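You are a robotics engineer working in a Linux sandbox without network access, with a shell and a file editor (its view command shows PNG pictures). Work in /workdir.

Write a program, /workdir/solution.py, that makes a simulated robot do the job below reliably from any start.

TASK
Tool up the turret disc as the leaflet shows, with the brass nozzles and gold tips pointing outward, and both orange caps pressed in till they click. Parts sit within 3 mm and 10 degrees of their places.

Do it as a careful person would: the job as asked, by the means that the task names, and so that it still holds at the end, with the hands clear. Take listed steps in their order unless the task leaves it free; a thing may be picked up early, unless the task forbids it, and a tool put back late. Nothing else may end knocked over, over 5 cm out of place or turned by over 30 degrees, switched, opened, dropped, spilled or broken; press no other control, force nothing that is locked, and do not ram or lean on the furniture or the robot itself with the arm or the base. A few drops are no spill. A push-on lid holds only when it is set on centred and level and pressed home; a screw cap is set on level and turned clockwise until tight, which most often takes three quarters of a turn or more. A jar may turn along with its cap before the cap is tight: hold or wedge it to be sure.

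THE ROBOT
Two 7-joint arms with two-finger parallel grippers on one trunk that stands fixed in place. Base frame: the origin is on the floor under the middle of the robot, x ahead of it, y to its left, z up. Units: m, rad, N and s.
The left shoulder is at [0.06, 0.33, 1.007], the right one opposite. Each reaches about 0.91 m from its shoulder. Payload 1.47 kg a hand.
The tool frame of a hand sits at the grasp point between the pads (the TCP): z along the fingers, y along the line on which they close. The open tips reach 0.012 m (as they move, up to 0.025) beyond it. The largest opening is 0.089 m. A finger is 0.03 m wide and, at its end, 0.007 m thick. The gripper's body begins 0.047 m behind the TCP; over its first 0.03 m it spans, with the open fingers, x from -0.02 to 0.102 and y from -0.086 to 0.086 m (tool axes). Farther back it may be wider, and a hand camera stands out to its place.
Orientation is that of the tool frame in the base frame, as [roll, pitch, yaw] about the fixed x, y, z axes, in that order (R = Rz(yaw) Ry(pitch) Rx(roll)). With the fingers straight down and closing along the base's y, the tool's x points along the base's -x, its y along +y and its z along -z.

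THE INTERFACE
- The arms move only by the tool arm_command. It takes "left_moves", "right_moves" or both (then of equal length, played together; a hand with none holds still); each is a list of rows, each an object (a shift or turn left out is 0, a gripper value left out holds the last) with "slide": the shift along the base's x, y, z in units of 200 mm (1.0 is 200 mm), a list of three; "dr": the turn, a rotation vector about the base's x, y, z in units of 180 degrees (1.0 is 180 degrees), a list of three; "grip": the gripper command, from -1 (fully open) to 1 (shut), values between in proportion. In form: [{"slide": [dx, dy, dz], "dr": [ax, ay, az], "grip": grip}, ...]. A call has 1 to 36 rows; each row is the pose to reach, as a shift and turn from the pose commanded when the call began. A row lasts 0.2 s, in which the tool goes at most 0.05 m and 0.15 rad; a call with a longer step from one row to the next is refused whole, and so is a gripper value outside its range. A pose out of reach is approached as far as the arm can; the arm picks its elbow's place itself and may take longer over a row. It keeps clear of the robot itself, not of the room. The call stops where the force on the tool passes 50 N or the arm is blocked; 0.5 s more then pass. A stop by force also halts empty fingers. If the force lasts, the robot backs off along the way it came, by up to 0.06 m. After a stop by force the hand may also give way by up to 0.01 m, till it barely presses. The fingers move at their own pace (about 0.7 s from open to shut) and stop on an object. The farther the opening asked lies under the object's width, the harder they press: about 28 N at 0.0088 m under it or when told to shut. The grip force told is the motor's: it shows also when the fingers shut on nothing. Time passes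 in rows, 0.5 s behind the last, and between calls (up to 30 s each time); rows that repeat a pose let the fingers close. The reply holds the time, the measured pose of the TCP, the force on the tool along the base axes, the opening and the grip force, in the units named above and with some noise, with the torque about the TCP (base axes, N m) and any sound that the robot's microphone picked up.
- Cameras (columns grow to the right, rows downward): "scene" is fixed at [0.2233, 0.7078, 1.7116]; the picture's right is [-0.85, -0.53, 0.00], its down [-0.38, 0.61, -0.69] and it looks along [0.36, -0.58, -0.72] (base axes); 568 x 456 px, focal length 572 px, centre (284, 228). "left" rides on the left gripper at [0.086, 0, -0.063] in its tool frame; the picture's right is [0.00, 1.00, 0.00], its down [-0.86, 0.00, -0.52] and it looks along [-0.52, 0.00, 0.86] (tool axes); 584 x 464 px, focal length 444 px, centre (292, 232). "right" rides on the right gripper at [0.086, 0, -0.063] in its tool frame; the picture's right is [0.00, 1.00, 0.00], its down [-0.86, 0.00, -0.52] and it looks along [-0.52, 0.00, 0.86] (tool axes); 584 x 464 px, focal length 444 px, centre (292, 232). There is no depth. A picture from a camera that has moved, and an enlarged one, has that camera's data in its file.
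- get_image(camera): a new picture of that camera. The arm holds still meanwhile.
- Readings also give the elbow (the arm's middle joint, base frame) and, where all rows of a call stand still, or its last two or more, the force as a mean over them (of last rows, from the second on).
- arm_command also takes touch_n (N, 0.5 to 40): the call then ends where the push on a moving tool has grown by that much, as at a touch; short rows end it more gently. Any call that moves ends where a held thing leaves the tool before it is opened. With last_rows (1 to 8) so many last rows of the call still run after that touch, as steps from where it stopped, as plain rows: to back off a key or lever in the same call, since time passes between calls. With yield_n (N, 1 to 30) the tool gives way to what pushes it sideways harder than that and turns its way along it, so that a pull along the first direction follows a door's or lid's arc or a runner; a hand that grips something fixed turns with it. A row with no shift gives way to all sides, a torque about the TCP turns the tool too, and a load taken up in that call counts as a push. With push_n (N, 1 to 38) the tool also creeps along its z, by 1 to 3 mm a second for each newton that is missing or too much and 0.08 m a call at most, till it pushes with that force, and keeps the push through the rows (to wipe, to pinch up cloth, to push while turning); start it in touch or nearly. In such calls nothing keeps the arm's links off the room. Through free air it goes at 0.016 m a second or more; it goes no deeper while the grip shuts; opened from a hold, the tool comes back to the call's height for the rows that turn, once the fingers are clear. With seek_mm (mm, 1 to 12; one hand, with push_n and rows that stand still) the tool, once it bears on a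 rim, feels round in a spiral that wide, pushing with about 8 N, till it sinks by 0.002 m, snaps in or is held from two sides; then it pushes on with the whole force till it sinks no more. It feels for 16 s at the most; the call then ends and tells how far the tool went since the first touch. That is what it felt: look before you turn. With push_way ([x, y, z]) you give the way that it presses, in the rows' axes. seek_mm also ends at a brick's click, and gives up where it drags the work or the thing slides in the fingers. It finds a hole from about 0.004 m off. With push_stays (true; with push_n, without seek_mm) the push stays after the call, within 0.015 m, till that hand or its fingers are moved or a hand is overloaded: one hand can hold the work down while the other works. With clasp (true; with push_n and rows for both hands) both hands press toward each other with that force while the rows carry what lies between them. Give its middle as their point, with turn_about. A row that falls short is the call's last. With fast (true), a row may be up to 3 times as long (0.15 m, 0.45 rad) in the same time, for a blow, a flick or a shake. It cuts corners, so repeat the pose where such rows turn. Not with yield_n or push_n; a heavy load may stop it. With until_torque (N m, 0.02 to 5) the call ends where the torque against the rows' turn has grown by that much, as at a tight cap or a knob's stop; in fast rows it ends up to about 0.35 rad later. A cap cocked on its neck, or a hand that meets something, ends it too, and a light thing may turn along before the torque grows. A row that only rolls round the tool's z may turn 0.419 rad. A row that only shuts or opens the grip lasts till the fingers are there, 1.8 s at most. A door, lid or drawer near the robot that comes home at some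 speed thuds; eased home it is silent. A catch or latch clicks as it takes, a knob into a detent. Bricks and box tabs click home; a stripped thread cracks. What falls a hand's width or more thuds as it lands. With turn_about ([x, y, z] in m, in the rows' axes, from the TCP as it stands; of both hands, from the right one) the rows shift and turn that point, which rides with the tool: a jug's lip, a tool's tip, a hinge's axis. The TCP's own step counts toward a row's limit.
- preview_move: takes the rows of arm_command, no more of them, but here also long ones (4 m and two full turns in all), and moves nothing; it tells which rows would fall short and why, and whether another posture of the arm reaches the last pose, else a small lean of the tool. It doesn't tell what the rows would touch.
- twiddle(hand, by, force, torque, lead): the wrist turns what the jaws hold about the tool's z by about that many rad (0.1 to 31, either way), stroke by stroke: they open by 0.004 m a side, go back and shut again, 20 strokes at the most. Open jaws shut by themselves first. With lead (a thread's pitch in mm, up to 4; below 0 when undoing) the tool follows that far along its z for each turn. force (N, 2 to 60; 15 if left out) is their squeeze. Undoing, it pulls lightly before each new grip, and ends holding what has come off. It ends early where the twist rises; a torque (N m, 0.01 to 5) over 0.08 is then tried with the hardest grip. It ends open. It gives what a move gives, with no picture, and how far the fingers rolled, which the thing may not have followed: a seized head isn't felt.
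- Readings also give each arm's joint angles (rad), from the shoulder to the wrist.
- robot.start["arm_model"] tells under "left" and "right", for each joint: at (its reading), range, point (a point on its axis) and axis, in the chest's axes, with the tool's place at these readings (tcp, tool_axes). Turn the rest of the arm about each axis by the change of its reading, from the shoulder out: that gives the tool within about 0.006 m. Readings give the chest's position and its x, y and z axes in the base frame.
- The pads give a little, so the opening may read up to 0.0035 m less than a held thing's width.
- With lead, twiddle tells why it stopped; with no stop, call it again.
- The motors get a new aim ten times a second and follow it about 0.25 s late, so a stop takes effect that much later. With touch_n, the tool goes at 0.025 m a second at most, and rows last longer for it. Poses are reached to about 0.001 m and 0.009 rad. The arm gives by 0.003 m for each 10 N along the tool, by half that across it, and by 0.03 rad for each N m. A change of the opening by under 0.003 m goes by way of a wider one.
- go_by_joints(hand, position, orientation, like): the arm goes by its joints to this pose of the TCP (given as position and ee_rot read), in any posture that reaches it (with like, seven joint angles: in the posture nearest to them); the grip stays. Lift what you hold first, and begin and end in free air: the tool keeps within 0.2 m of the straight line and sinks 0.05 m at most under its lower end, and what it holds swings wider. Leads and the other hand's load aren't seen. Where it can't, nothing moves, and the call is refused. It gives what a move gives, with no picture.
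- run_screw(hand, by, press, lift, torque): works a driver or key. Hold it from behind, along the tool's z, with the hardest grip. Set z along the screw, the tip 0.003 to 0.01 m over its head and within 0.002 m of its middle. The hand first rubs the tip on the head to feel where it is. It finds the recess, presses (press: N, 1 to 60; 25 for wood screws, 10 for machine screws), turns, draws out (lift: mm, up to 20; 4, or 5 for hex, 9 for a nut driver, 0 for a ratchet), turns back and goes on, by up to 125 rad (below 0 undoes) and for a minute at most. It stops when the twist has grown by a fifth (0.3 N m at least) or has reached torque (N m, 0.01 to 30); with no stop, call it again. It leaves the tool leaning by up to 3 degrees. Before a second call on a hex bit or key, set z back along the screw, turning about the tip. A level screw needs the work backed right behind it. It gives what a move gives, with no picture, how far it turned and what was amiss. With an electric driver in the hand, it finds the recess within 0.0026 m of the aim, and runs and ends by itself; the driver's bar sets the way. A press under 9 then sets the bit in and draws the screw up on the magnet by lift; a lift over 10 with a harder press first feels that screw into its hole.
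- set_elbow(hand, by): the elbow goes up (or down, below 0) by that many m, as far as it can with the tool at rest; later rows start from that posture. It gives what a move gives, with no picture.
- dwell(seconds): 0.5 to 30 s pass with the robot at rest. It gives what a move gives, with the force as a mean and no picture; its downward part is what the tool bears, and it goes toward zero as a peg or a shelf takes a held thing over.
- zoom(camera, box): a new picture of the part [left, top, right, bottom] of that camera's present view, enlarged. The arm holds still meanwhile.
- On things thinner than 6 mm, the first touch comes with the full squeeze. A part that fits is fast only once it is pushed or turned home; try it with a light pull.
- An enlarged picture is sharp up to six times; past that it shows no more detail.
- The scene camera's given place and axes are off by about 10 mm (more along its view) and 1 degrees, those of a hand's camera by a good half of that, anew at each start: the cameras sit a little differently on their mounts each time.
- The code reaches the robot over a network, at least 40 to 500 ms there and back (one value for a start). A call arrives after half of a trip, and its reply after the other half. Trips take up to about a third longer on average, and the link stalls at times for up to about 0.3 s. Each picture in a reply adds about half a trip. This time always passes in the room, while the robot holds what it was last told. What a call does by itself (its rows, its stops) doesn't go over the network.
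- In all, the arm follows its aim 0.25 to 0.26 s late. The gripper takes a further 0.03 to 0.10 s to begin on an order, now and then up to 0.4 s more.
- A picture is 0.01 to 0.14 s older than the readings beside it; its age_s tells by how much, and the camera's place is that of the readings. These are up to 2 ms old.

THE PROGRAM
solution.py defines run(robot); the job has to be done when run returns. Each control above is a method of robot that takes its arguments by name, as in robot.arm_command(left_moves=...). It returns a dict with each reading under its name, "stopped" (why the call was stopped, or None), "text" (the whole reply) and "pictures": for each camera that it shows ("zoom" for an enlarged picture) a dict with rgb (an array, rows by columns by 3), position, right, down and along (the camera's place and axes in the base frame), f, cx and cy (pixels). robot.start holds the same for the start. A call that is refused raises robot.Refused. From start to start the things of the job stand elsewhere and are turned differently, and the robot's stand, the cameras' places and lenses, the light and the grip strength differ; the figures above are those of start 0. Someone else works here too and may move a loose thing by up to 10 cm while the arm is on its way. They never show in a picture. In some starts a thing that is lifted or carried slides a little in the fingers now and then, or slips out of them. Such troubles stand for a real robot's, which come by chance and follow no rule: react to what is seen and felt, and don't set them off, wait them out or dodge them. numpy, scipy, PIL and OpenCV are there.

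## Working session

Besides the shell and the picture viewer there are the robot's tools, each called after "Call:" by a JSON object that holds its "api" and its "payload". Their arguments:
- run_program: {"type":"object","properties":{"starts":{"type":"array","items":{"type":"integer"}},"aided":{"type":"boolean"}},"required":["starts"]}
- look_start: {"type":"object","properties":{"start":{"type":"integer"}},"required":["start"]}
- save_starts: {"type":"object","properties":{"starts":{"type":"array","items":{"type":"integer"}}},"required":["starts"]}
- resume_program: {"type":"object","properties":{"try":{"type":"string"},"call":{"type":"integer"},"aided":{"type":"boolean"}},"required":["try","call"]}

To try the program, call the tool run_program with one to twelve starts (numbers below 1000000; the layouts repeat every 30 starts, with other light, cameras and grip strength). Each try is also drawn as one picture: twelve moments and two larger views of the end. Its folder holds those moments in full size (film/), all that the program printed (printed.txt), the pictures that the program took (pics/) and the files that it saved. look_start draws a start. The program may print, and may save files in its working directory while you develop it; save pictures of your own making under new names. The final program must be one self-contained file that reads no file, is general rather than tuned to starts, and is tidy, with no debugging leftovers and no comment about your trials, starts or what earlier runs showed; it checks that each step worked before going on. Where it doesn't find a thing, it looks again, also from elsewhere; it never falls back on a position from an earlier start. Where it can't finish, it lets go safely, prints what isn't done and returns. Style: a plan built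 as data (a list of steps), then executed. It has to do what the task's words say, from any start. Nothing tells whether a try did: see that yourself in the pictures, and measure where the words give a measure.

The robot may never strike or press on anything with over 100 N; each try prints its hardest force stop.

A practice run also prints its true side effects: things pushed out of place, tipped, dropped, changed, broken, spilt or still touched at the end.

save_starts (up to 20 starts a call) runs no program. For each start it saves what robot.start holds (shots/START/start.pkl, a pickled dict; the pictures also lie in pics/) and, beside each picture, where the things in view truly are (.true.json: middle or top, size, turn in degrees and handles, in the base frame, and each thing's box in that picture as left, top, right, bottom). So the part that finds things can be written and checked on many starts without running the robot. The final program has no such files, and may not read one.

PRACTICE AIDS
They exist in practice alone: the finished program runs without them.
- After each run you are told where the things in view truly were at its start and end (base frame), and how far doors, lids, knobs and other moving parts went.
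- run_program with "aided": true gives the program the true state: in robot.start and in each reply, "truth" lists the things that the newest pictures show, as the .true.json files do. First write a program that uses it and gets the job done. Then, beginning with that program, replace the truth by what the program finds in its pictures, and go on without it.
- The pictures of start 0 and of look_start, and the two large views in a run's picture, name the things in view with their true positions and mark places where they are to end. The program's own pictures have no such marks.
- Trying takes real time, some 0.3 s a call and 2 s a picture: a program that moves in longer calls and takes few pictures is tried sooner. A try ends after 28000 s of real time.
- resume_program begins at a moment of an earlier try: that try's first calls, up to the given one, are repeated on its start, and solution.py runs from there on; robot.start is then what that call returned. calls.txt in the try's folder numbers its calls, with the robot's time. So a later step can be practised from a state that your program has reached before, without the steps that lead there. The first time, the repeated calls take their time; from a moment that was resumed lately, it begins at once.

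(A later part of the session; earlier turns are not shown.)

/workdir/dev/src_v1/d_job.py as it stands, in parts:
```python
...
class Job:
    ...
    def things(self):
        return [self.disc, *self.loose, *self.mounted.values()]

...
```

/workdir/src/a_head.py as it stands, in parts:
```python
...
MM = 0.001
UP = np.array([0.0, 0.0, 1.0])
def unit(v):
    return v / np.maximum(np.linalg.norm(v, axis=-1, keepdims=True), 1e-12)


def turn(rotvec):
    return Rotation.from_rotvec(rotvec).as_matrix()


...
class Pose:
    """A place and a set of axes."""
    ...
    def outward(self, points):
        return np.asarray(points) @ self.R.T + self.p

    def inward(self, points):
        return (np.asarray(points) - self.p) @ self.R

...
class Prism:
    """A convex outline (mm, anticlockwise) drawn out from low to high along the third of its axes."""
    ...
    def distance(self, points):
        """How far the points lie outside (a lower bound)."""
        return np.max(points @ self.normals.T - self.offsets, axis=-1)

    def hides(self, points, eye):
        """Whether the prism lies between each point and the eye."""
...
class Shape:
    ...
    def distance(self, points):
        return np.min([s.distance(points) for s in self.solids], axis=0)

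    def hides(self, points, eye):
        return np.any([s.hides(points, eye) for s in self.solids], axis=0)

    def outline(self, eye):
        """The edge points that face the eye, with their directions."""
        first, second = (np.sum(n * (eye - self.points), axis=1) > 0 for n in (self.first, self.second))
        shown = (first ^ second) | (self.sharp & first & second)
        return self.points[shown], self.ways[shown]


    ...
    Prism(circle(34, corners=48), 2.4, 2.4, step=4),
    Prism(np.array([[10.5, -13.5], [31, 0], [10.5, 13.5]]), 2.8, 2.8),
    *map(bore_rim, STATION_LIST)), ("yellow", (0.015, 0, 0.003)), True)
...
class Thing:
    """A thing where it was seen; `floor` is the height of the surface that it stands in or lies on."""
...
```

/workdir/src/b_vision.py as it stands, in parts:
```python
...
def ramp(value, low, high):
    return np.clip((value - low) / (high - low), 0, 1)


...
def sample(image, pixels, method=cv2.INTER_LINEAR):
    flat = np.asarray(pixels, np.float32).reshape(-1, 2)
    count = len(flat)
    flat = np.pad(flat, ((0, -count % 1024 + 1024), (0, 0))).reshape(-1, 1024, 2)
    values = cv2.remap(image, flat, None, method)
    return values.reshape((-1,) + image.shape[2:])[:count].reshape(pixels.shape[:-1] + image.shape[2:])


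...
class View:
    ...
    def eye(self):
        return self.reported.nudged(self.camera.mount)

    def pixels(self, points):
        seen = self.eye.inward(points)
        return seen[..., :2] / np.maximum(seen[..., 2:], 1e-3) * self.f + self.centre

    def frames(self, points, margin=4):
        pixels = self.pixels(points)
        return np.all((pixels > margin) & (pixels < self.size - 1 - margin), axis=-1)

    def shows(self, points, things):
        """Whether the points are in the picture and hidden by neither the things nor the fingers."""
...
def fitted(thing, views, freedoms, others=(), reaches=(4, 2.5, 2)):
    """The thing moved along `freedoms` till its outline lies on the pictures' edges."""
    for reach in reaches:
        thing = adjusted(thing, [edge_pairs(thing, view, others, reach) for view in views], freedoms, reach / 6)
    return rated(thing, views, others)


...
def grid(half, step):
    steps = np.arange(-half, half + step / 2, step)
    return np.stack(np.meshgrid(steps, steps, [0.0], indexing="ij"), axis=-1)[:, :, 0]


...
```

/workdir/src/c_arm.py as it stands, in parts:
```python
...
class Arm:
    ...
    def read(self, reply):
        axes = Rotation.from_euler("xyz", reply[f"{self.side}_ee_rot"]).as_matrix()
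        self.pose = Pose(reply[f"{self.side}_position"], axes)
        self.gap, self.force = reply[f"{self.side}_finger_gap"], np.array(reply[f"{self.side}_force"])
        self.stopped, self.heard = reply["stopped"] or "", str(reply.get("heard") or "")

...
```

```bash
cd /workdir && cat src/d_job.py
```

```text
# ------------------------------------------------------------------ planning

@dataclass(frozen=True)
class Step:
    kind: Kind
    station: int

    def __str__(self):
        return f"{self.kind.name} at station {self.station}"


def make_plan():
    return [Step(KINDS[name], station) for stage in LEAFLET_STAGES
            for station, names in STATION_LIST.items() for name in names if KINDS[name].stage == stage]


LEANS = np.radians([10, 15, 20, 25])
HEADINGS = np.radians(np.arange(0, 360, 10))
OPEN_TO_TAKE, OPEN_TO_LEAVE = 0.022, 0.012      # over the part's width
HOVER = 0.008                                   # of a part's foot over the rim of its hole


@dataclass
class Errand:
    """One way to bring a part to a place."""
    cost: float
    arm: Arm
    part: Thing
    grip: Grip
    take: Stance
    put: Stance


def gripping(arm, pose, grip, heading, lean):
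    """The stance in which the hand has an upright part by this grip."""
    corner = pose.p + UP * grip.low - grip.back * np.array([np.cos(heading), np.sin(heading), 0])
    axes = hand_axes(heading, lean)
    return arm.stance_of(Pose(corner - axes @ [-0.015, 0, finger_length(grip.width)], axes))


def awkwardness(arm, stance, rise, opening, things):
    """What it costs to work in this stance and to rise from it; infinite where the arm can't."""
    stretch = max(arm.stretch(stance), arm.stretch(stance + UP * rise))
    if stretch > FULL_STRETCH or abs(arm.roll(stance)) > FULL_ROLL:
        return np.inf
    room = gaps(hand_shape(round(opening, 3)), stance, things)
    if room.min() < 0.5 * MM:
        return np.inf
    return ramp(stretch, 0.58, FULL_STRETCH) + 3 * (arm.roll(stance) / np.pi) ** 2 + np.sum(ramp(room, 0.012, 0) ** 2)


def errands(arm, part, place, things):
    """For each grip and lean, the least awkward way for this arm to bring an upright part to its place."""
    others = [thing for thing in things if thing is not part]
    for grip in part.kind.grips:
        offsets = HEADINGS if grip.heading is None else [grip.heading]
        for lean in LEANS:
            ends = []
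            for thing, opening in ((part, OPEN_TO_TAKE), (place, OPEN_TO_LEAVE)):
                stances = [gripping(arm, thing.pose, grip, thing.pose.yaw + offset, lean) for offset in offsets]
                rise = thing.floor - thing.pose.p[2] + HOVER
                ends.append((stances, np.array([awkwardness(arm, s, rise, grip.width + opening, others) for s in stances])))
            (takes, take_costs), (puts, put_costs) = ends
            first, second = [np.argmin(take_costs + put_costs)] * 2 if part.kind.keyed else map(np.argmin, (take_costs, put_costs))
            cost = take_costs[first] + put_costs[second] + 20 * (lean - np.radians(15)) ** 2
            if np.isfinite(cost):
                yield Errand(cost, arm, part, grip, takes[first], puts[second])


# ------------------------------------------------------------------ the work

class GiveUp(Exception):
    """The job can't go on."""


class Retry(Exception):
    """This attempt at a step has failed."""


DISC_VIEWS = ((0, 31, 0.30), (0, 44, 0.27), (-80, 12, 0.27), (0, 8, 0.26), (80, 12, 0.27))     # heading, lean, distance
RACK_VIEWS = ((80, 2, 0.33), (0, 12, 0.33), (0, 40, 0.35), (-80, 2, 0.33))


class Job:
    def __init__(self, robot):
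        self.robot = robot
        self.arms = [Arm(robot, "left"), Arm(robot, "right")]
        self.disc = None
        self.loose = []
        self.mounted = {}

    @property
    def things(self):
        return [self.disc, *self.loose, *self.mounted.values()]

    @property
    def table(self):
        return self.disc.pose.p[2] - DISC_HEIGHT

    def place_of(self, step):
        foot, hidden = step.kind.seated
        pose = self.disc.pose @ upright([0, 0, foot], station_angle(step.station)) @ Pose([BORE_CIRCLE, 0, 0])
        return Thing(step.kind, pose, pose.p[2] + hidden)

    # -- getting about

    def room(self, stance, gap, load):
        """The least room that the hand and its load have."""
        bodies = [(hand_shape(round(gap, 3)), stance)] + ([(load.kind.shape, stance @ load.pose)] if load else [])
        over_disc = min(pose.outward(shape.skin)[:, 2].min() for shape, pose in bodies) - self.disc.pose.p[2]
        return min(over_disc, *(gaps(shape, pose, self.things).min() for shape, pose in bodies))

    def travel(self, arm, goal, load=None, opening=None):
        """Up, across as low as is safe, and down. The other arm gets out of the way first."""
        for other in self.arms:
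            if other is not arm and np.linalg.norm(other.stance.p - other.rest.p) > 0.01:
                self.go_round(other, other.rest, None, None)
        return self.go_round(arm, goal, load, opening)

    def go_round(self, arm, goal, load, opening):
        start = arm.stance
        for height in max(start.p[2], goal.p[2]) + np.arange(0, 0.25, 0.01):
            first, last = (arm.within_reach(stance.at_height(height)) for stance in (start, goal))
            across = [arm.within_reach(stance) for stance in between(first, last)]
            if not self.disc or all(self.room(stance, max(arm.gap, opening or 0), load) > 0.016 for stance in across):
                break
        legs = [[arm.within_reach(s) for s in between(a, b, 0.02)] if abs(a.p[2] - b.p[2]) > MM else []
                for a, b in ((start, start.at_height(height)), (goal.at_height(height), goal))]
        return arm.follow(legs[0] + across + legs[1], opening)

    def look_round(self, arm, target, viewpoints):
        views = []
        for heading, lean, distance in viewpoints:
            heading = arm.bearing(target) + np.radians(heading) * arm.sign
            self.travel(arm, arm.viewpoint(target, heading, np.radians(lean), distance), opening=WIDEST)
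            views.append(arm.look())
        return views

    # -- finding things

    def find_the_disc(self):
        left = self.arms[0]
        for ahead, aside in ((0.58, 0), (0.58, 0.25), (0.72, 0.1), (0.45, 0.1), (0.58, -0.15)):
            centre = np.array([left.shoulder[0] + ahead, aside, left.shoulder[2] - 0.25])
            views = [self.look_round(left, centre + [0, y, 0], [(0, 31, 0.42)])[0] for y in (0.09, 0, -0.09)]
            disc = find_disc(views, centre)
            if disc and disc.score > SURE:
                self.disc = disc
                return
        raise GiveUp("the disc was not found")

    def calibrate(self):
        views = []
        for arm in self.arms:
            views += self.look_round(arm, self.disc.pose.p, DISC_VIEWS)
            self.disc = calibrated(self.disc, views)
        if self.disc.score < 1.5 * SURE:
            raise GiveUp("the cameras' pictures of the disc don't agree")

    def survey(self, target):
        """Looks at the table round the target and renews what is known of the parts there."""
        arm = min(self.arms, key=lambda arm: np.linalg.norm(arm.shoulder - target))
        target = np.array([*target[:2], self.table + 0.04])
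        views = self.look_round(arm, target, RACK_VIEWS)
        found = [thing for thing in find_racked(KINDS.values(), views, target, self.table)
                 if self.disc.kind.shape.distance(self.disc.pose.inward(thing.middle * [1, 1, 0] + UP * self.disc.pose.p[2])) > 0.01]
        self.loose = found + [thing for thing in self.loose
                              if sum(view.shows(thing.middle[None], ())[0] for view in views) < len(views)
                              and all(np.linalg.norm(thing.middle - new.middle) > 0.025 for new in found)]

    def missing(self, plan):
        needed = [step.kind for step in plan if step not in self.mounted]
        return [kind for kind in dict.fromkeys(needed) if needed.count(kind) > sum(thing.kind is kind for thing in self.loose)]

    def find_the_parts(self, plan):
        for ahead, aside in ((0.03, -0.32), (0.03, 0.32), (0.12, 0.25), (0.12, -0.25), (0, -0.5), (0, 0.5)):
            if self.missing(plan):
                self.survey(self.disc.pose.p + [ahead, aside, 0])

    # -- one step

    def take(self, errand):
        """Grips the part and draws it out of its hole. Gives the part as the hand holds it."""
        arm, part, grip = errand.arm, errand.part, errand.grip
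        others = [thing for thing in self.things if thing is not part]
        over = arm.within_reach(errand.take + UP * (part.top - part.pose.p[2] - grip.low + 0.025))
        self.travel(arm, over, opening=grip.width + OPEN_TO_TAKE)
        seen = fitted(part, [arm.look()], (X, Y, YAW) if part.kind.keyed else (X, Y), others, reaches=(10, 6, 3, 2))
        note("hover", seen, part)
        if seen.score < 0.7 * SURE or np.linalg.norm(seen.pose.p - part.pose.p) > 3 * MM:
            self.survey(part.pose.p)
            raise Retry("it was no longer where it had been seen")
        arm.move(errand.take + UP * 0.02, step=0.02)
        touched = arm.feel_down(errand.take.p[2], 10)
        if not touched:
            arm.open_to(0)
        if touched or abs(arm.gap - grip.width) > 3 * MM:
            self.let_go(arm, grip)
            self.survey(part.pose.p)
            raise Retry("the fingers did not close on it")
        view = arm.look()
        self.loose.remove(part)
        load = Thing(part.kind, arm.stance_of(view.hand).inverse() @ part.pose, -np.inf)
        centred = (errand.take.inverse() @ part.pose).p[1]
        load.pose.p[1] = centred
        reference = self.in_hand(view, load, part.floor)
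        arm.move(arm.stance + UP * (part.floor - part.pose.p[2] + HOVER), step=0.012)
        return load, reference

    def in_hand(self, view, load, floor=-np.inf):
        axes = load.pose.R
        freedoms = [np.r_[axes[k], 0, 0, 0] for k in range(3)] + [np.r_[0, 0, 0, axes[1]]]
        seen = fitted(Thing(load.kind, view.hand @ load.pose, floor), [view], freedoms, reaches=(14, 8, 4, 3))
        seen = replace(seen, pose=view.hand.inverse() @ seen.pose)
        note("in hand", seen, load)
        return seen

    def let_go(self, arm, grip):
        arm.open_to(grip.width + OPEN_TO_LEAVE)
        arm.follow([arm.within_reach(s) for s in between(arm.stance, arm.stance + UP * 0.07, 0.02)])

    def put(self, errand, load, reference, place):
        arm, grip = errand.arm, errand.grip
        depth = place.floor - place.pose.p[2]
        target = place.pose
        if not place.kind.keyed:
            target = upright(target.p, (errand.put @ load.pose).yaw)
        home = arm.stance_of(target @ load.pose.inverse())
        for attempt in range(3):
            if arm.gap > grip.width - 4 * MM:
                if attempt:
                    arm.move(home + UP * (depth + HOVER), step=0.012)
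                else:
                    self.travel(arm, home + UP * (depth + HOVER), load)
            if arm.gap < grip.width - 4 * MM:
                raise Retry("it slipped out of the fingers")
            self.in_hand(arm.look(), reference)
            arm.feel_down(home.p[2] - 6 * MM, 8)
            note("down", arm.pose.p - home.p)
            if arm.pose.p[2] - home.p[2] > 4 * MM:
                arm.command([arm.stance] * 2, push_n=12, seek_mm=4 + 2 * attempt, push_way=[0, 0, -1])
                note("seek", arm.pose.p - home.p)
            if arm.pose.p[2] - home.p[2] < 4 * MM:
                break
        else:
            raise GiveUp("it does not go in")
        if place.kind.stage == "cap":
            for _ in range(2):
                if "snap" not in arm.heard:
                    arm.feel_down(arm.stance.p[2] - 0.01, 12, step=2 * MM)
            note("click", arm.heard, arm.pose.p - home.p)
        self.let_go(arm, grip)
        seen = fitted(replace(place, pose=target), [arm.look()], (Z, YAW) if place.kind.keyed else (Z,), self.things, reaches=(8, 4, 2))
        note("seated", seen, replace(place, pose=target))

    def carry_out(self, step):
        place = self.place_of(step)
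        options = [errand for part in self.loose if part.kind is step.kind for arm in self.arms
                   for errand in errands(arm, part, place, self.things)]
        if not options:
            raise GiveUp(f"no {step.kind.name} is within reach")
        errand = min(options, key=lambda errand: errand.cost)
        note("errand", step, errand)
        load, reference = self.take(errand)
        self.put(errand, load, reference, place)
        self.mounted[step] = place
```

```bash
cd /workdir && cat dev/harness.py dev/e9.py dev/fall.py dev/t6.py dev/off.py dev/e10.py; cat /tmp/v.py
```

```text
import pickle as _pk
class _Spy:
    def __init__(s,robot):
        s._r=robot; s.start=robot.start; s.Refused=robot.Refused; s.n=0; s.last=robot.start; s.truth=None
        s.pf=open('pics.pkl','wb'); s.lf=open('log.txt','w'); s.tag=''; s.calls=0; s.drop_rows=None
    def log(s,*a): print(*a,file=s.lf,flush=True)
    def __getattr__(s,name):
        f=getattr(s._r,name)
        def g(**k):
            r=inject(s,name,f,k) if name=='arm_command' and s.drop_rows is not None and len(k)==1 else f(**k); s.calls+=1
            if 'time' in r and 'left_position' in r:
                s.last=r; side='left' if 'left_moves' in k else 'right' if 'right_moves' in k else k.get('hand','left')
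                o={a:b for a,b in k.items() if not a.endswith('_moves') and a not in('position','orientation','like','hand')}
                s.log('  #%d %.1f %s %s n=%d %s p %s F %s gap %.4f q %s'%(s.calls,r['time'],name[:6],side[0],len(k.get(side+'_moves',[])),o or '',r[side+'_position'],r[side+'_force'],r[side+'_finger_gap'],np.round(r[side+'_joint angles'],2).tolist()),(r['stopped'] or '')[:70],r.get('heard') or '')
            for key,p in (r.get('pictures') or {}).items():
                cam=k.get('camera',key)
                s.truth=r.get('truth')
                _pk.dump(dict(p,side=cam,truth=s.truth,gap=s.last.get(cam+'_finger_gap'),name='%03d_%s'%(s.n,s.tag),call=s.calls),s.pf); s.pf.flush()
                s.log('  #%d pic %03d %s'%(s.calls,s.n,cam)); s.n+=1
            return r
        return g
np.set_printoptions(precision=4,suppress=True,linewidth=200)
def desc(t): return '%s p %s yaw %.1f tilt %.1f s %.2f'%(t.kind.name,t.pose.p,np.degrees(t.pose.yaw),np.degrees(t.pose.tilt),t.score)
SPY=None
def note(tag,*a):
    out=[]
    if len(a)==2 and isinstance(a[0],Thing):
        d=a[1].pose.inverse()@a[0].pose
        out=['d',((a[0].pose.p-a[1].pose.p)*1e3).round(1),'rot',np.degrees(a[1].pose.R@rotvec(d.R)).round(1),'s %.2f'%a[0].score]
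        if SPY and SPY.truth and tag!='in hand':
            T=[t for t in SPY.truth if np.linalg.norm(np.array(t['centre'])-a[1].middle)<0.02]
            if T: t=T[0]; out+=['TRUE',((np.array(t['centre'])-a[1].middle)*1e3).round(1),t['yaw'],t['tilt']]
        if SPY and SPY.truth and tag=='in hand' and SPY.hand is not None:
            m=SPY.hand@a[1].pose; m=m.outward(a[1].kind.shape.middle-[0,0,0.0035*(a[1].kind.stage=='holder')])
            T=sorted([t for t in SPY.truth if np.linalg.norm(np.array(t['centre'])-m)<0.03],key=lambda t:np.linalg.norm(np.array(t['centre'])-m))
            if T: t=T[0]; out+=['TRUE',(SPY.hand.R.T@(np.array(t['centre'])-m)*1e3).round(1),t['yaw'],t['tilt']]
    elif tag=='errand':
        e=a[1]; out=['=====',a[0],e.arm.side,e.part.pose.p,'cost %.2f'%e.cost,'head',np.degrees([e.take.heading,e.put.heading,np.linalg.norm(e.take.swing)]).round(0),'stretch %.3f %.3f'%(e.arm.stretch(e.take),e.arm.stretch(e.put))]
    else: out=[(x*1e3).round(1) if isinstance(x,np.ndarray) else desc(x) if isinstance(x,Thing) else x for x in a]
    (SPY.log if SPY else print)(tag,*out)
_look=Arm.look
def _look2(s):
    v=_look(s)
    if SPY: SPY.hand=v.hand
    return v
Arm.look=_look2
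def inject(robot,name,f,k):
    """Dev only: lets the held part fall at a random row of a long move."""
    side='left' if 'left_moves' in k else 'right'; rows=k[side+'_moves']; n=robot.drop_rows
    if n>=len(rows): robot.drop_rows-=len(rows); return f(**k)
    robot.drop_rows=None; gap=robot.last[side+'_finger_gap']
    rows=[dict(r) for r in rows[:n+3]]; rows[n]['grip']=1-2*(gap+0.008)/WIDEST
    rows+=[dict(rows[-1],grip=rows[n]['grip'])]*2+[dict(rows[-1],grip=1.0)]*2
    r=dict(f(**{side+'_moves':rows})); r['stopped']='stopped: the held thing left the tool (forced)'; return r
def run(robot):
    global SPY
    robot=SPY=_Spy(robot); job=Job(robot); plan=make_plan()
    for a in job.arms: a.take_rest_posture()
    job.find_the_disc(); job.calibrate(); job.find_the_parts(plan)
    note('disc',job.disc); _pk.dump({a.side:(a.camera.on_hand.p,a.camera.on_hand.R,a.camera.mount) for a in job.arms},open('cams.pkl','wb'))
    for t in job.loose: note('found',t)
    stage=None; bad=set()
    for step in plan:
        if step.station in bad: continue
        if step.kind.stage!=stage:
            stage=step.kind.stage
            for a in job.arms:
                if stage in('holder','turning tool'):
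                    job.go_round(a,a.rest,None,None); a.take_rest_posture()
        robot.tag=step.kind.name.replace(' ','_')+str(step.station)
        try: job.carry_out(step)
        except Retry as e:
            print(step,e); note('RETRY',step,e); bad.add(step.station); robot.dwell(seconds=1.5)
            a=min(job.arms,key=lambda a:-np.linalg.norm(a.stance.p-a.rest.p)); p=a.stance.p.copy(); p[2]=0.78; robot.tag='lost'
            job.look_round(a,p,RACK_VIEWS); note('truth',[(t['name'],t['centre'],t['yaw'],t['tilt']) for t in robot.truth or [] if t['tilt']>3])
        except GiveUp as e:
            print(step,e); note('GIVEUP',step,e); return
    robot.tag='end'; job.look_round(job.arms[1],job.disc.pose.p+[0,0,0.04],RACK_VIEWS)
    job.go_round(job.arms[1],job.arms[1].rest,None,None)
def lines(view, blur):
    """For eight directions, how clearly an edge of that direction passes within `blur` pixels."""
    if blur not in view.cache:
        angles = np.arange(8) * np.pi / 4
        maps = np.maximum(view.grain @ np.float32([np.cos(angles), np.sin(angles)]), 0) ** 2
        if blur:
            maps = cv2.dilate(maps, cv2.getStructuringElement(cv2.MORPH_ELLIPSE, (2 * blur + 1,) * 2)) * 0.5 + 0.5*np.minimum(cv2.GaussianBlur(maps,(0,0),blur*0.8)*(1+blur*0.5),1)
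        view.cache[blur] = maps - CLUT * maps.mean(axis=2, keepdims=True)
    return view.cache[blur]
CLUT=0.6
def likeness(shape, places, axes, views, blur, thin):
    """A quick score for many poses of a shape at once; it doesn't ask what hides what."""
    edge, count = np.zeros(len(places)), np.zeros(len(places))
    points, ways, first, second, sharp = (getattr(shape,n)[::thin] for n in ("points", "ways", "first", "second", "sharp"))
    tints = {}
    for view in views:
        eye=view.eye
        R=(eye.R.T@axes).astype(np.float32); p=eye.inward(places).astype(np.float32)
        eyes=-np.einsum("nji,nj->ni", R, p)
        def cells(n,pts):
            seen=np.einsum("kij,kj->ki",R[n],pts)+p[n]
            px=np.clip(np.rint(seen[:,:2]/seen[:,2:]*view.f+view.centre),0,view.size-1).astype(int)
            return seen,px[:,1],px[:,0]
        a,b=(eyes@f.T>np.sum(f*points,axis=1) for f in (first,second))
        n,m=np.nonzero((a^b)|(sharp&a&b))
        seen,row,col=cells(n,points[m])
        way=np.einsum("kij,kj->ki",R[n],ways[m]); way=way[:,:2]-seen[:,:2]*way[:,2:]/seen[:,2:]
        w=np.linalg.norm(way,axis=1)
        k=np.rint(np.arctan2(-way[:,0],way[:,1])*8/np.pi).astype(int)%8
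        edge+=np.bincount(n,w*lines(view,blur)[row,col,k],len(places)); count+=np.bincount(n,w,len(places))
        for prism in shape.prisms:
            if prism.colour:
                step=max(1,len(prism.spots)//40)
                spots,normals=prism.spots[::step],prism.spot_normals[::step]
                n,m=np.nonzero(unit(eyes)@normals.T>0.25)
                _,row,col=cells(n,spots[m])
                t=tints.setdefault(prism.colour,np.zeros((2,len(places))))
                t[0]+=np.bincount(n,view.colours[prism.colour][row,col],len(places)); t[1]+=np.bincount(n,None,len(places))
    tint=np.mean([t[0]/np.maximum(t[1],1) for t in tints.values()],axis=0)
    return edge/np.maximum(count,1)*(0.4+0.6*tint)

ROUNDS=((60,30,14,4,4,3),(24,40,8,2.5,3,3),(12,60,5,1.5,1,2),(6,80,3,1,0,2),(4,80,1.5,0.5,0,2))
def hunted(kind, views, spots, axes, pivot, rng):
    shape=kind.shape
    score=likeness(shape,spots-axes@pivot,axes,views,6,4)
    for keep,brood,deg,mm,blur,thin in ROUNDS:
        best=np.argsort(-score)[:keep]
        n=len(best); some=(np.arange(n*brood)%brood>0)[:,None]*rng.uniform(0.2,1,(n*brood,1))
        spots=np.repeat(spots[best],brood,0)+rng.normal(0,mm*MM,(n*brood,3))*some
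        axes=np.repeat(axes[best],brood,0)@turn(rng.normal(0,np.radians(deg),(n*brood,3))*some*[0.7,0.7,2])
        score=likeness(shape,spots-axes@pivot,axes,views,blur,thin).reshape(n,brood)
        best=np.arange(n)*brood+score.argmax(axis=1)
        spots,axes,score=spots[best],axes[best],score.max(axis=1)
    return [Thing(kind,Pose(s-R@pivot,R),-np.inf,sc) for s,R,sc in zip(spots,axes,score)]

ANCHOR={'holder':[('steel',(0,0,0.045),7),('yellow',(0.018,0,0.0695),1.5)],'cap':[('orange',(0,0,0.016),4)],'sleeve':[(None,(0,0,0.029),4)],'drill':[(None,(0,0,0.05),2.5)],'turning tool':[('yellow',(0.014,0,0.077),3)]}
def uncovered(view,things):
    mask=np.ones(view.size[::-1],np.float32)
    for shape,pose in [(view.fingers,view.hand)]+[(t.kind.shape,t.pose) for t in things]:
        for solid in shape.solids:
            pts=pose.outward(solid.skin)
            cv2.fillConvexPoly(mask,cv2.convexHull(np.rint(view.pixels(pts)).astype(np.int32)),0)
    return cv2.erode(mask,np.ones((5,5)))
def spots3(views, colour, heights, centre, count, size, known):
    plane = grid(0.24, 2 * MM) + centre * [1, 1, 0]
    layers = []
    masks=[view.colours[colour]*uncovered(view,[t for t in known if t.kind.stage]) for view in views]
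    for height in heights:
        points = plane + UP * height
        seen = np.array([sample(mask, view.pixels(points)) for view,mask in zip(views,masks)])
        agreed = np.sum(seen, axis=0) - np.max(seen, axis=0)
        smooth = cv2.GaussianBlur(agreed, (0, 0), size)
        xx, yy, xy = (cv2.Sobel(smooth, cv2.CV_32F, *order) / 4 for order in ((2, 0), (0, 2), (1, 1)))
        layers.append(size ** 2 * (-(xx + yy) / 2 - RIDGE*np.hypot((xx - yy) / 2, xy)))
    layers = np.array(layers)
    peaks = np.argwhere((layers == ndimage.maximum_filter(layers, (7, 11, 11))) & (layers > 0.01))
    peaks = sorted(peaks, key=lambda index: -layers[tuple(index)])[:60]
    out=[plane[row, column] + UP * heights[layer] for layer, row, column in peaks]
    out=[s for s in out if all(t.kind.shape.distance(t.pose.inward(s))>0 for t in known) and sum(v.shows(s[None],())[0] for v in views)>=len(views)-1]
    return out[:count]
def find_fallen(kind, views, centre, table, known, dbg=None):
    rng=np.random.default_rng(0); found=[]
    for colour,pivot,size in ANCHOR[kind.stage]:
        colour=colour or kind.mark[0]; pivot=np.array(pivot)
        S=spots3(views,colour,table+np.arange(0.004,0.15,0.005),centre,6,size,known)
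        for i,spot in enumerate(S):
            n=3000 if kind.keyed else 1000
            c=hunted(kind,views,spot+rng.normal(0,size*0.7*MM,(n,3)),Rotation.random(n,rng).as_matrix(),pivot,rng)
            for g in c:
                f=fitted(replace(g,floor=table),views,np.eye(6),known,reaches=(3,2)); f.coarse=g.score; f.spot=i; found.append(f)
    return sorted(found,key=lambda t:-t.score)
RIDGE=1
exec(open('dev/off.py').read()); exec(open('dev/fall.py').read())
import multiprocessing as mp
cv2.setNumThreads(1)
def slab(name,l,w,h): return Kind(name,'',Shape(Prism(box(-l/2,l/2,-w/2,w/2),0,h,step=8)),())
FURN=[Thing(slab(n,*d),upright([*c,0.74]),0.74) for n,c,d in [('tray',(0.64,0.32),(170,240,40)),('cap',(0.8,0.32),(50,140,20)),('block',(0.67,-0.32),(255,225,32)),('plate',(0.66,0),(270,270,12))]]
def cases():
    for d in sorted(glob.glob('runs/016_*')):
        S=pickle.load(open(d+'/states.pkl','rb'))
        for i,s in enumerate(S):
            t=s['true']
            if t and t['centre'][2]>0.7 and np.linalg.norm(np.array(t['centre'])[:2]-s['at'][:2])<0.3: yield d,i
def setup(d,i):
    S=pickle.load(open(d+'/states.pkl','rb')); s=S[i]; L=load(d); C=pickle.load(open(d+'/cams.pkl','rb'))
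    cams={k:Camera(ON_HAND) for k in C}
    for k in C: cams[k].mount=C[k][2]
    V=[mkview(p,cams[p['side']]) for p in L[s['first']:s['first']+4]]
    for v in V: v.cache={}
    known=[Thing(KINDS.get(n,DISC),Pose(p,R),f) for n,p,R,f in s['things']]+FURN
    t=np.array(s['true']['centre']); old=[x for x in known if x.kind.stage]; seen={}
    for v in V:
        for x in v.truth: seen[tuple(x['centre'])]=x
    for c,x in seen.items():
        c=np.array(c)
        if np.linalg.norm(c-t)>0.005 and all(np.linalg.norm(c-k.middle)>0.006 for k in old):
            r=min(x['size'])*500*(1 if max(x['size'])<0.07 else 1); 
            known.append(Thing(Kind('blob','blob',Shape(Prism(circle(r*1.1,corners=12),-r*1.1,r*1.1,step=6)),()),upright(c),0.7))
    return s,V,known
def one(c):
    s,V,known=setup(*c); t=s['true']; kind=KINDS[s['kind']]; t0=time.time()
    F=find_fallen(kind,V,s['target'],0.74,known)
    mid=kind.shape.middle-[0,0,0.0035*(kind.stage=='holder')]
    err=lambda f:(np.linalg.norm(f.pose.outward(mid)-t['centre'])*1e3,np.degrees(f.pose.tilt)-t['tilt'],np.degrees(wrap(f.pose.yaw-np.radians(t['yaw']))) if kind.keyed else 0)
    good=[f for f in F if err(f)[0]<3 and abs(err(f)[1])<8]
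    bad=[f for f in F if f not in good]
    txt='%s %d %-15s tilt %3d | '%(c[0][14:],c[1],s['kind'],t['tilt'])+('%s err %.1f %.0f %.0f s %.2f c %.2f sp %d | good %d %.2f wrong %.2f'%('OK ' if F[0] in good else 'BAD',*err(F[0]),F[0].score,F[0].coarse,F[0].spot,len(good),good[0].score if good else 0,bad[0].score if bad else 0) if F else 'NONE')+' %.0fs'%(time.time()-t0)
    v=V[1]; im=draw(v,F[:1],1); cc=v.pixels(np.array(t['centre'])); im=cv2.getRectSubPix(im,(190,190),(float(cc[0]),float(cc[1]))); cv2.putText(im,txt[:16],(2,10),0,0.4,(0,255,255),1)
    return txt,im,(c,[(f.pose.p,f.pose.R,f.score) for f in F[:1]],bool(F and F[0] in good))
if __name__=='__main__':
    cs=list(cases())[eval('slice(%s)'%sys.argv[1])]
    with mp.Pool(2) as P: R=P.map(one,cs,1)
    for r in R: print(r[0])
    mont([r[1] for r in R],'pics/a.png',9,1); pickle.dump([r[2] for r in R],open('dev/fallen.pkl','wb'))
import sys,pickle,time,glob
sys.path.insert(0,'/workdir')
from mont import mont
for f in sorted(glob.glob('/workdir/src/[a-z]_*.py')): exec(compile(open(f).read(),f,'exec'))
np.set_printoptions(precision=4,suppress=True,linewidth=200)
def mkview(p,cam,gap=0.089):
    v=View(p,cam,p.get('gap',gap)); v.rgb=p['rgb']; v.name=p.get('name'); v.truth=p.get('truth'); return v
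def draw(v,things,scale=2,others=(),crop=None):
    im=cv2.resize(v.rgb[...,::-1],None,fx=scale,fy=scale,interpolation=cv2.INTER_CUBIC)
    for t in things:
        for u in v.outline(t,[o for o in others if o is not t])[1]:
            c=np.round((u+.5)*scale-.5).astype(int); im[c[1]-1:c[1]+1,c[0]-1:c[0]+1]=(255,0,255)
    if crop:
        c=(v.pixels(things[0].middle)*scale).astype(int); im=cv2.getRectSubPix(im,(crop,crop),(float(c[0]),float(c[1])))
    return im
def desc(t): return '%s p %s yaw %.1f tilt %.1f s %.2f'%(t.kind.name,t.pose.p,np.degrees(t.pose.yaw),np.degrees(t.pose.tilt),t.score)
ON_HAND=Pose([0.086, 0, -0.063], Rotation.from_matrix(np.array([[0, -0.856, -0.517], [1, 0, 0], [0, -0.517, 0.856]])).as_matrix())
def load(d):
    L=[]
    with open(d+'/pics.pkl','rb') as f:
        while True:
            try: L.append(pickle.load(f))
            except Exception: break
    return L
TRUE={'round holder':[(0.5978,0.40,180),(0.5978,0.24,90),(0.6826,0.32,0)],'square holder':[(0.5978,0.32,-90),(0.6826,0.24,180),(0.6826,0.40,180)],'cap':[(0.8,0.285,0),(0.8,0.355,0)],
'red sleeve':[(0.585,-0.32,0)],'yellow sleeve':[(0.585,-0.395,0)],'green sleeve':[(0.585,-0.245,0)],'spot drill':[(0.755,-0.245,0)],'twist drill':[(0.755,-0.32,0)],'reamer':[(0.755,-0.395,0)],
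'roughing tool':[(0.67,-0.395,180)],'finishing tool':[(0.67,-0.245,180)],'chamfering tool':[(0.67,-0.32,180)]}
def true_things(): return [Thing(KINDS[k],upright([x,y,0.74+KINDS[k].racked[0]],np.radians(a)),0.74+sum(KINDS[k].racked)) for k in TRUE for x,y,a in TRUE[k]]
def run(robot):
    global SPY
    robot=SPY=_Spy(robot); job=Job(robot); plan=make_plan()
    rng=np.random.default_rng(int(abs(robot.start['left_position'][0])*1e4+robot.start['pictures']['scene']['f']*100))
    mode=rng.integers(3)
    for a in job.arms: a.take_rest_posture()
    job.find_the_disc(); job.calibrate(); job.find_the_parts(plan)
    note('disc',job.disc); _pk.dump({a.side:(a.camera.on_hand.p,a.camera.on_hand.R,a.camera.mount) for a in job.arms},open('cams.pkl','wb'))
    stage=None; bad=set(); states=[]
    for step in plan:
        early=step.kind.stage in('holder','cap')
        if mode==0 and not early: break
        drop=(mode==0) or not early
        if step.kind.stage!=stage:
            stage=step.kind.stage
            for a in job.arms:
                if stage in('holder','turning tool'):
                    job.go_round(a,a.rest,None,None); a.take_rest_posture()
        robot.tag='work'
        try:
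            if not drop: job.carry_out(step); continue
            place=job.place_of(step)
            options=[e for part in job.loose if part.kind is step.kind for arm in job.arms for e in errands(arm,part,place,job.things)]
            e=min(options,key=lambda e:e.cost); note('errand',step,e); arm=e.arm
            load,ref=job.take(e)
            robot.drop_rows=int(rng.integers(2,20))
            job.travel(arm,e.put+UP*(place.floor-place.pose.p[2]+HOVER),load)
            if robot.drop_rows is not None: robot.drop_rows=0; arm.follow([arm.stance]*2)
            raise Retry('dropped')
        except Retry as ex:
            robot.drop_rows=None
            arm=min(job.arms,key=lambda a:-np.linalg.norm(a.stance.p-a.rest.p)); at=arm.pose.p.copy(); robot.dwell(seconds=3)
            name={'cap':'blanking cap'}.get(step.kind.name,step.kind.name)
            known=[t.middle for t in job.things]+[np.array(s['true']['centre']) for s in states if s['true']]
            def pick(T): return [t for t in T or [] if t['name']==name and min(np.linalg.norm(np.array(t['centre'])-k) for k in known)>0.008]
            p=np.array([max(at[0],0.62),at[1],0.78]); first=robot.n; robot.tag='lost'
            vs=job.look_round(arm,p,RACK_VIEWS[:1]); T=pick(robot.truth)
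            for v in RACK_VIEWS[1:]: job.look_round(arm,p,[v]); T+=pick(robot.truth)
            if not T:
                robot.get_image(camera='scene'); T=pick(robot.truth)
            if T and np.linalg.norm(np.array(T[0]['centre'])[:2]-p[:2])>0.1 and T[0]['centre'][2]>0.7:
                p[:2]=np.array(T[0]['centre'])[:2]+rng.uniform(-0.05,0.05,2); p[0]=np.clip(p[0],0.6,0.78); first=robot.n
                arm=min(job.arms,key=lambda a:np.linalg.norm(a.shoulder-p)); job.look_round(arm,p,RACK_VIEWS)
            t=T[0] if T else None
            note('DROP',step,at,t and (t['centre'],t['yaw'],t['tilt']))
            states.append(dict(kind=step.kind.name,at=at,true=t,target=p.copy(),first=first,things=[(x.kind.name,x.pose.p,x.pose.R,x.floor) for x in job.things]))
            _pk.dump(states,open('states.pkl','wb'))
        except GiveUp as e:
            print(step,e); note('GIVEUP',step,e); return
    robot.get_image(camera='scene')
exec(open('dev/t6.py').read().split("def one")[0])
for c in cases():
    s,V,known=setup(*c); t=np.array(s['true']['centre']); kind=KINDS[s['kind']]; o=[]
    for colour,pivot,size in ANCHOR[kind.stage]:
        S=spots3(V,colour or kind.mark[0],0.74+np.arange(0.004,0.15,0.005),s['target'],20,size,known)
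        r=np.linalg.norm(np.array(pivot)-kind.shape.middle+[0,0,0.0035*(kind.stage=='holder')])
        dz=(pivot[2]-kind.shape.middle[2]+0.0035*(kind.stage=='holder'))*np.cos(np.radians(s['true']['tilt']))
        hit=[i for i,p in enumerate(S) if abs(np.linalg.norm(p-t)-r)<0.009+0.009*(colour=="steel") and abs(p[2]-t[2]-dz)<0.012+pivot[0]]
        o.append('%s/%d'%(hit[0] if hit else '-',len(S)))
    print(c[0][14:],c[1],s['kind'][:9],s['true']['tilt'],*o,end=' | ')
```

View /workdir/start0/pics/000_scene.png

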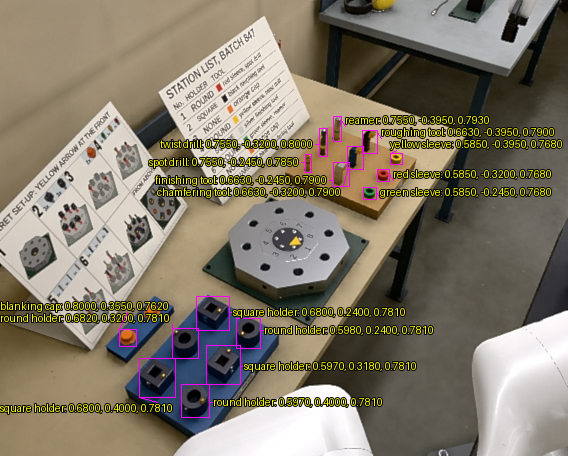

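```bash
cd /workdir && cat > dev/fall.py <<'EOF'
def lines(view, blur):
    """For eight directions, how clearly an edge of that direction passes within `blur` pixels."""
    if blur not in view.cache:
        angles = np.arange(8) * np.pi / 4
        maps = np.maximum(view.grain @ np.float32([np.cos(angles), np.sin(angles)]), 0) ** 2
        if blur:
            widened = cv2.dilate(maps, cv2.getStructuringElement(cv2.MORPH_ELLIPSE, (2 * blur + 1,) * 2))
            maps = (widened + np.minimum(cv2.GaussianBlur(maps, (0, 0), 0.8 * blur) * (1 + blur / 2), 1)) / 2
        view.cache[blur] = maps - 0.6 * maps.mean(axis=2, keepdims=True)
    return view.cache[blur]


def likeness(shape, places, axes, views, blur, thin):
    """A quick score for many poses of a shape at once, from every `thin`th edge point, heedless of what hides what."""
    points, ways, first, second, sharp = (getattr(shape, name)[::thin] for name in ("points", "ways", "first", "second", "sharp"))
    sums = {}

    def add(name, which, values, weights):
        sums[name] = sums.get(name, 0) + np.array([np.bincount(which, w, len(places)) for w in (values * weights, weights)])

    for view in views:
        turns, origins = (view.eye.R.T @ axes).astype(np.float32), view.eye.inward(places).astype(np.float32)
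        eyes = -np.einsum("nji,nj->ni", turns, origins)

        def project(which, local):
            seen = np.einsum("kij,kj->ki", turns[which], local) + origins[which]
            column, row = np.clip(np.rint(seen[:, :2] / seen[:, 2:] * view.f + view.centre), 0, view.size - 1).astype(int).T
            return seen, row, column

        a, b = (eyes @ normals.T > np.sum(normals * points, axis=1) for normals in (first, second))
        which, shown = np.nonzero((a ^ b) | (sharp & a & b))
        seen, row, column = project(which, points[shown])
        way = np.einsum("kij,kj->ki", turns[which], ways[shown])
        way = way[:, :2] - seen[:, :2] * way[:, 2:] / seen[:, 2:]
        direction = np.rint(np.arctan2(-way[:, 0], way[:, 1]) * 8 / np.pi).astype(int) % 8
        add("edge", which, lines(view, blur)[row, column, direction], np.linalg.norm(way, axis=1))
        for prism in (p for p in shape.prisms if p.colour):
            some = slice(None, None, max(1, len(prism.spots) // 40))
            which, shown = np.nonzero(unit(eyes) @ prism.spot_normals[some].T > 0.25)
            _, row, column = project(which, prism.spots[some][shown])
            add(prism.colour, which, view.colours[prism.colour][row, column], np.ones(len(which)))
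    edge, *tints = (total / np.maximum(weight, 1) for total, weight in sums.values())
    return edge * (0.4 + 0.6 * np.mean(tints, axis=0))


# how many poses are kept, offspring of each, their scatter in degrees and mm, blur, thinning
GENERATIONS = ((60, 30, 14, 4, 4, 3), (24, 40, 8, 2.5, 3, 3), (12, 60, 5, 1.5, 1, 2), (6, 80, 3, 1, 0, 2), (4, 80, 1.5, 0.5, 0, 2))


def bred(kind, views, spots, axes, pivot):
    """The best poses that come of scattering the best of these, again and again, about the part's point `pivot`."""
    rng = np.random.default_rng(0)
    score = likeness(kind.shape, spots - axes @ pivot, axes, views, 6, 4)
    for keep, brood, degrees, mm, blur, thin in GENERATIONS:
        parents = np.repeat(np.argsort(-score)[:keep], brood)
        scatter = rng.normal(size=(2, len(parents), 3)) * rng.uniform(0.2, 1, (len(parents), 1))
        scatter[:, ::brood] = 0
        spots, axes = spots[parents] + scatter[0] * mm * MM, axes[parents] @ turn(scatter[1] * np.radians(degrees) * [0.7, 0.7, 2])
        score = likeness(kind.shape, spots - axes @ pivot, axes, views, blur, thin).reshape(-1, brood)
        best = np.arange(len(score)) * brood + score.argmax(axis=1)
        spots, axes, score = spots[best], axes[best], score.max(axis=1)
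    return [Pose(spot - R @ pivot, R) for spot, R in zip(spots, axes)]


def unexplained(view, colour, known):
    """The colour's mask without the known things' patches of that colour."""
    mask = view.colours[colour].copy()
    for thing in known:
        for prism in (p for p in thing.kind.shape.prisms if p.colour == colour):
            patch = cv2.convexHull(np.rint(view.pixels(thing.pose.outward(prism.skin))).astype(np.int32))
            cv2.fillConvexPoly(mask, patch, 0)
            cv2.polylines(mask, [patch], True, 0, 5)
    return mask


def spots3(views, colour, heights, centre, count, size, known):
    plane = grid(0.22, 2 * MM) + centre * [1, 1, 0]
    masks = [unexplained(view, colour, known) for view in views]
    layers = []
    for height in heights:
        seen = [sample(mask, view.pixels(plane + UP * height)) for view, mask in zip(views, masks)]
        agreed = np.sum(seen, axis=0) - np.max(seen, axis=0)
        layers.append(cv2.GaussianBlur(agreed, (0, 0), size) - cv2.GaussianBlur(agreed, (0, 0), 4 + 2 * size))
    layers = np.array(layers)
    peaks = np.argwhere((layers == ndimage.maximum_filter(layers, (7, 11, 11))) & (layers > 0.02))
    peaks = sorted(peaks, key=lambda index: -layers[tuple(index)])[:100]
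    spots = np.array([plane[row, column] + UP * heights[layer] for layer, row, column in peaks]).reshape(-1, 3)
    return spots[sum(view.shows(spots, known) * 1 for view in views) >= 2][:count]


def support(points, table, things):
    """The points dropped from above onto the table and the things."""
    points = points * [1, 1, 0] + UP * table
    for thing in things:
        points[thing.kind.shape.hides(thing.pose.inward(points), thing.pose.inward(thing.middle + 100 * UP)), 2] = thing.top
    return points


def plausible(thing, table, known):
    """Whether it rests on something and passes through nothing but a hole."""
    skin = thing.pose.outward(thing.kind.shape.skin)
    room = np.min([skin[:, 2] - table] + [t.kind.shape.distance(t.pose.inward(skin)) for t in known], axis=0)
    shank = (thing.kind.shape.skin[:, 2] < thing.kind.mark[1][2] * 0.9) & (thing.pose.tilt < 1.2)
    return room.min() < 4 * MM and skin[:, 2].min() > table - 4 * MM and room[~shank].min() > -5 * MM


ANCHOR={'holder':((0.018,0,0.0695),1.5),'cap':((0,0,0.016),4),'sleeve':((0,0,0.029),4),'drill':((0,0,0.05),2.5),'turning tool':((0.014,0,0.077),3)}
def merit(thing, views, known):
    count = sum(len(view.outline(thing, known)[0]) for view in views)
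    whole = sum(len(thing.kind.shape.outline(thing.pose.inward(view.eye.p))[0]) for view in views)
    return thing.score * ramp(count / whole, 0, 0.4)


def find_fallen(kind, views, centre, table, known):
    rng = np.random.default_rng(0)
    pivot, size = ANCHOR[kind.stage]; pivot = np.array(pivot)
    found = []

    def try_out(poses, tag):
        for pose in poses:
            f = fitted(Thing(kind, pose, table), views, np.eye(6), known, reaches=(3, 2))
            f.score = merit(f, views, known); f.tag = tag; f.ok = plausible(f, table, known)
            found.append(f)
        found.sort(key=lambda t: -t.score + (not t.ok))

    for i, spot in enumerate(spots3(views, kind.mark[0], table + np.arange(0.004, 0.17, 0.005), centre, 10, size, known)):
        n = 3000 if kind.keyed else 1000
        try_out(bred(kind, views, spot + rng.normal(0, size * 0.7 * MM, (n, 3)), Rotation.random(n, rng).as_matrix(), pivot), 'c%d' % i)
    if kind.stage == "holder":
        tops = support(grid(0.2, 5 * MM).reshape(-1, 3) + centre, table, known)
        tops = np.repeat(tops[sum(view.frames(tops) * 1 for view in views) >= 3], 3, axis=0)
        axes = turn(np.outer(rng.uniform(0, 7, len(tops)), UP)) @ turn([0, np.radians(170), 0])
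        try_out(bred(kind, views, tops + UP * 0.021, axes, np.array([0, 0, 0.049])), 'inv')
    for best in found[:2]:
        n = 600
        for flip in (0, np.pi):
            for point in (kind.shape.middle * UP, pivot * UP):
                axes = best.pose.R @ turn([flip, 0, 0]) @ turn(np.outer(rng.uniform(0, 7, n), UP)) @ turn(rng.normal(0, 0.1, (n, 3)))
                spots = best.pose.outward(point + np.outer(rng.normal(0, 0.006, n), UP)) + rng.normal(0, 0.002, (n, 3))
                try_out(bred(kind, views, spots, axes, point)[:2], 'v%d' % flip)
    return found
EOF
python - <<'EOF'
import re
s=open('dev/t6.py').read()
s=s.replace("'%s err %.1f %.0f %.0f s %.2f c %.2f sp %d | good %d %.2f wrong %.2f'%('OK ' if F[0] in good else 'BAD',*err(F[0]),F[0].score,F[0].coarse,F[0].spot,len(good),good[0].score if good else 0,bad[0].score if bad else 0)","'%s err %.1f %.0f %.0f s %.2f %s | good %d %.2f %s wrong %.2f'%('OK ' if F[0] in good else 'BAD',*err(F[0]),F[0].score,F[0].tag,len(good),good[0].score if good else 0,'' if not good or good[0].ok else 'IMPL',bad[0].score if bad else 0)")
s=s.replace("%-15s tilt %3d | '%(c[0][14:],c[1],s['kind'],t['tilt'])","%s %d | '%(c[0][14:],c[1],s['kind'][:8],t['tilt'])")
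open('dev/t6.py','w').write(s)
s=open('src/a_head.py').read()
s=s.replace("Prism(np.array([[10.5, -13.5], [31, 0], [10.5, 13.5]]), 2.8, 2.8)","Prism(np.array([[10.5, -13.5], [31, 0], [10.5, 13.5]]), 2.8, 2.8, \"yellow\")")
open('src/a_head.py','w').write(s)
EOF
export OMP_NUM_THREADS=1 OPENBLAS_NUM_THREADS=1; time python dev/t6.py 0,None,1
```

```text
Still running in the background as job /tmp/bash_jobs.1000/9210ada04117 (pid 3852).
```

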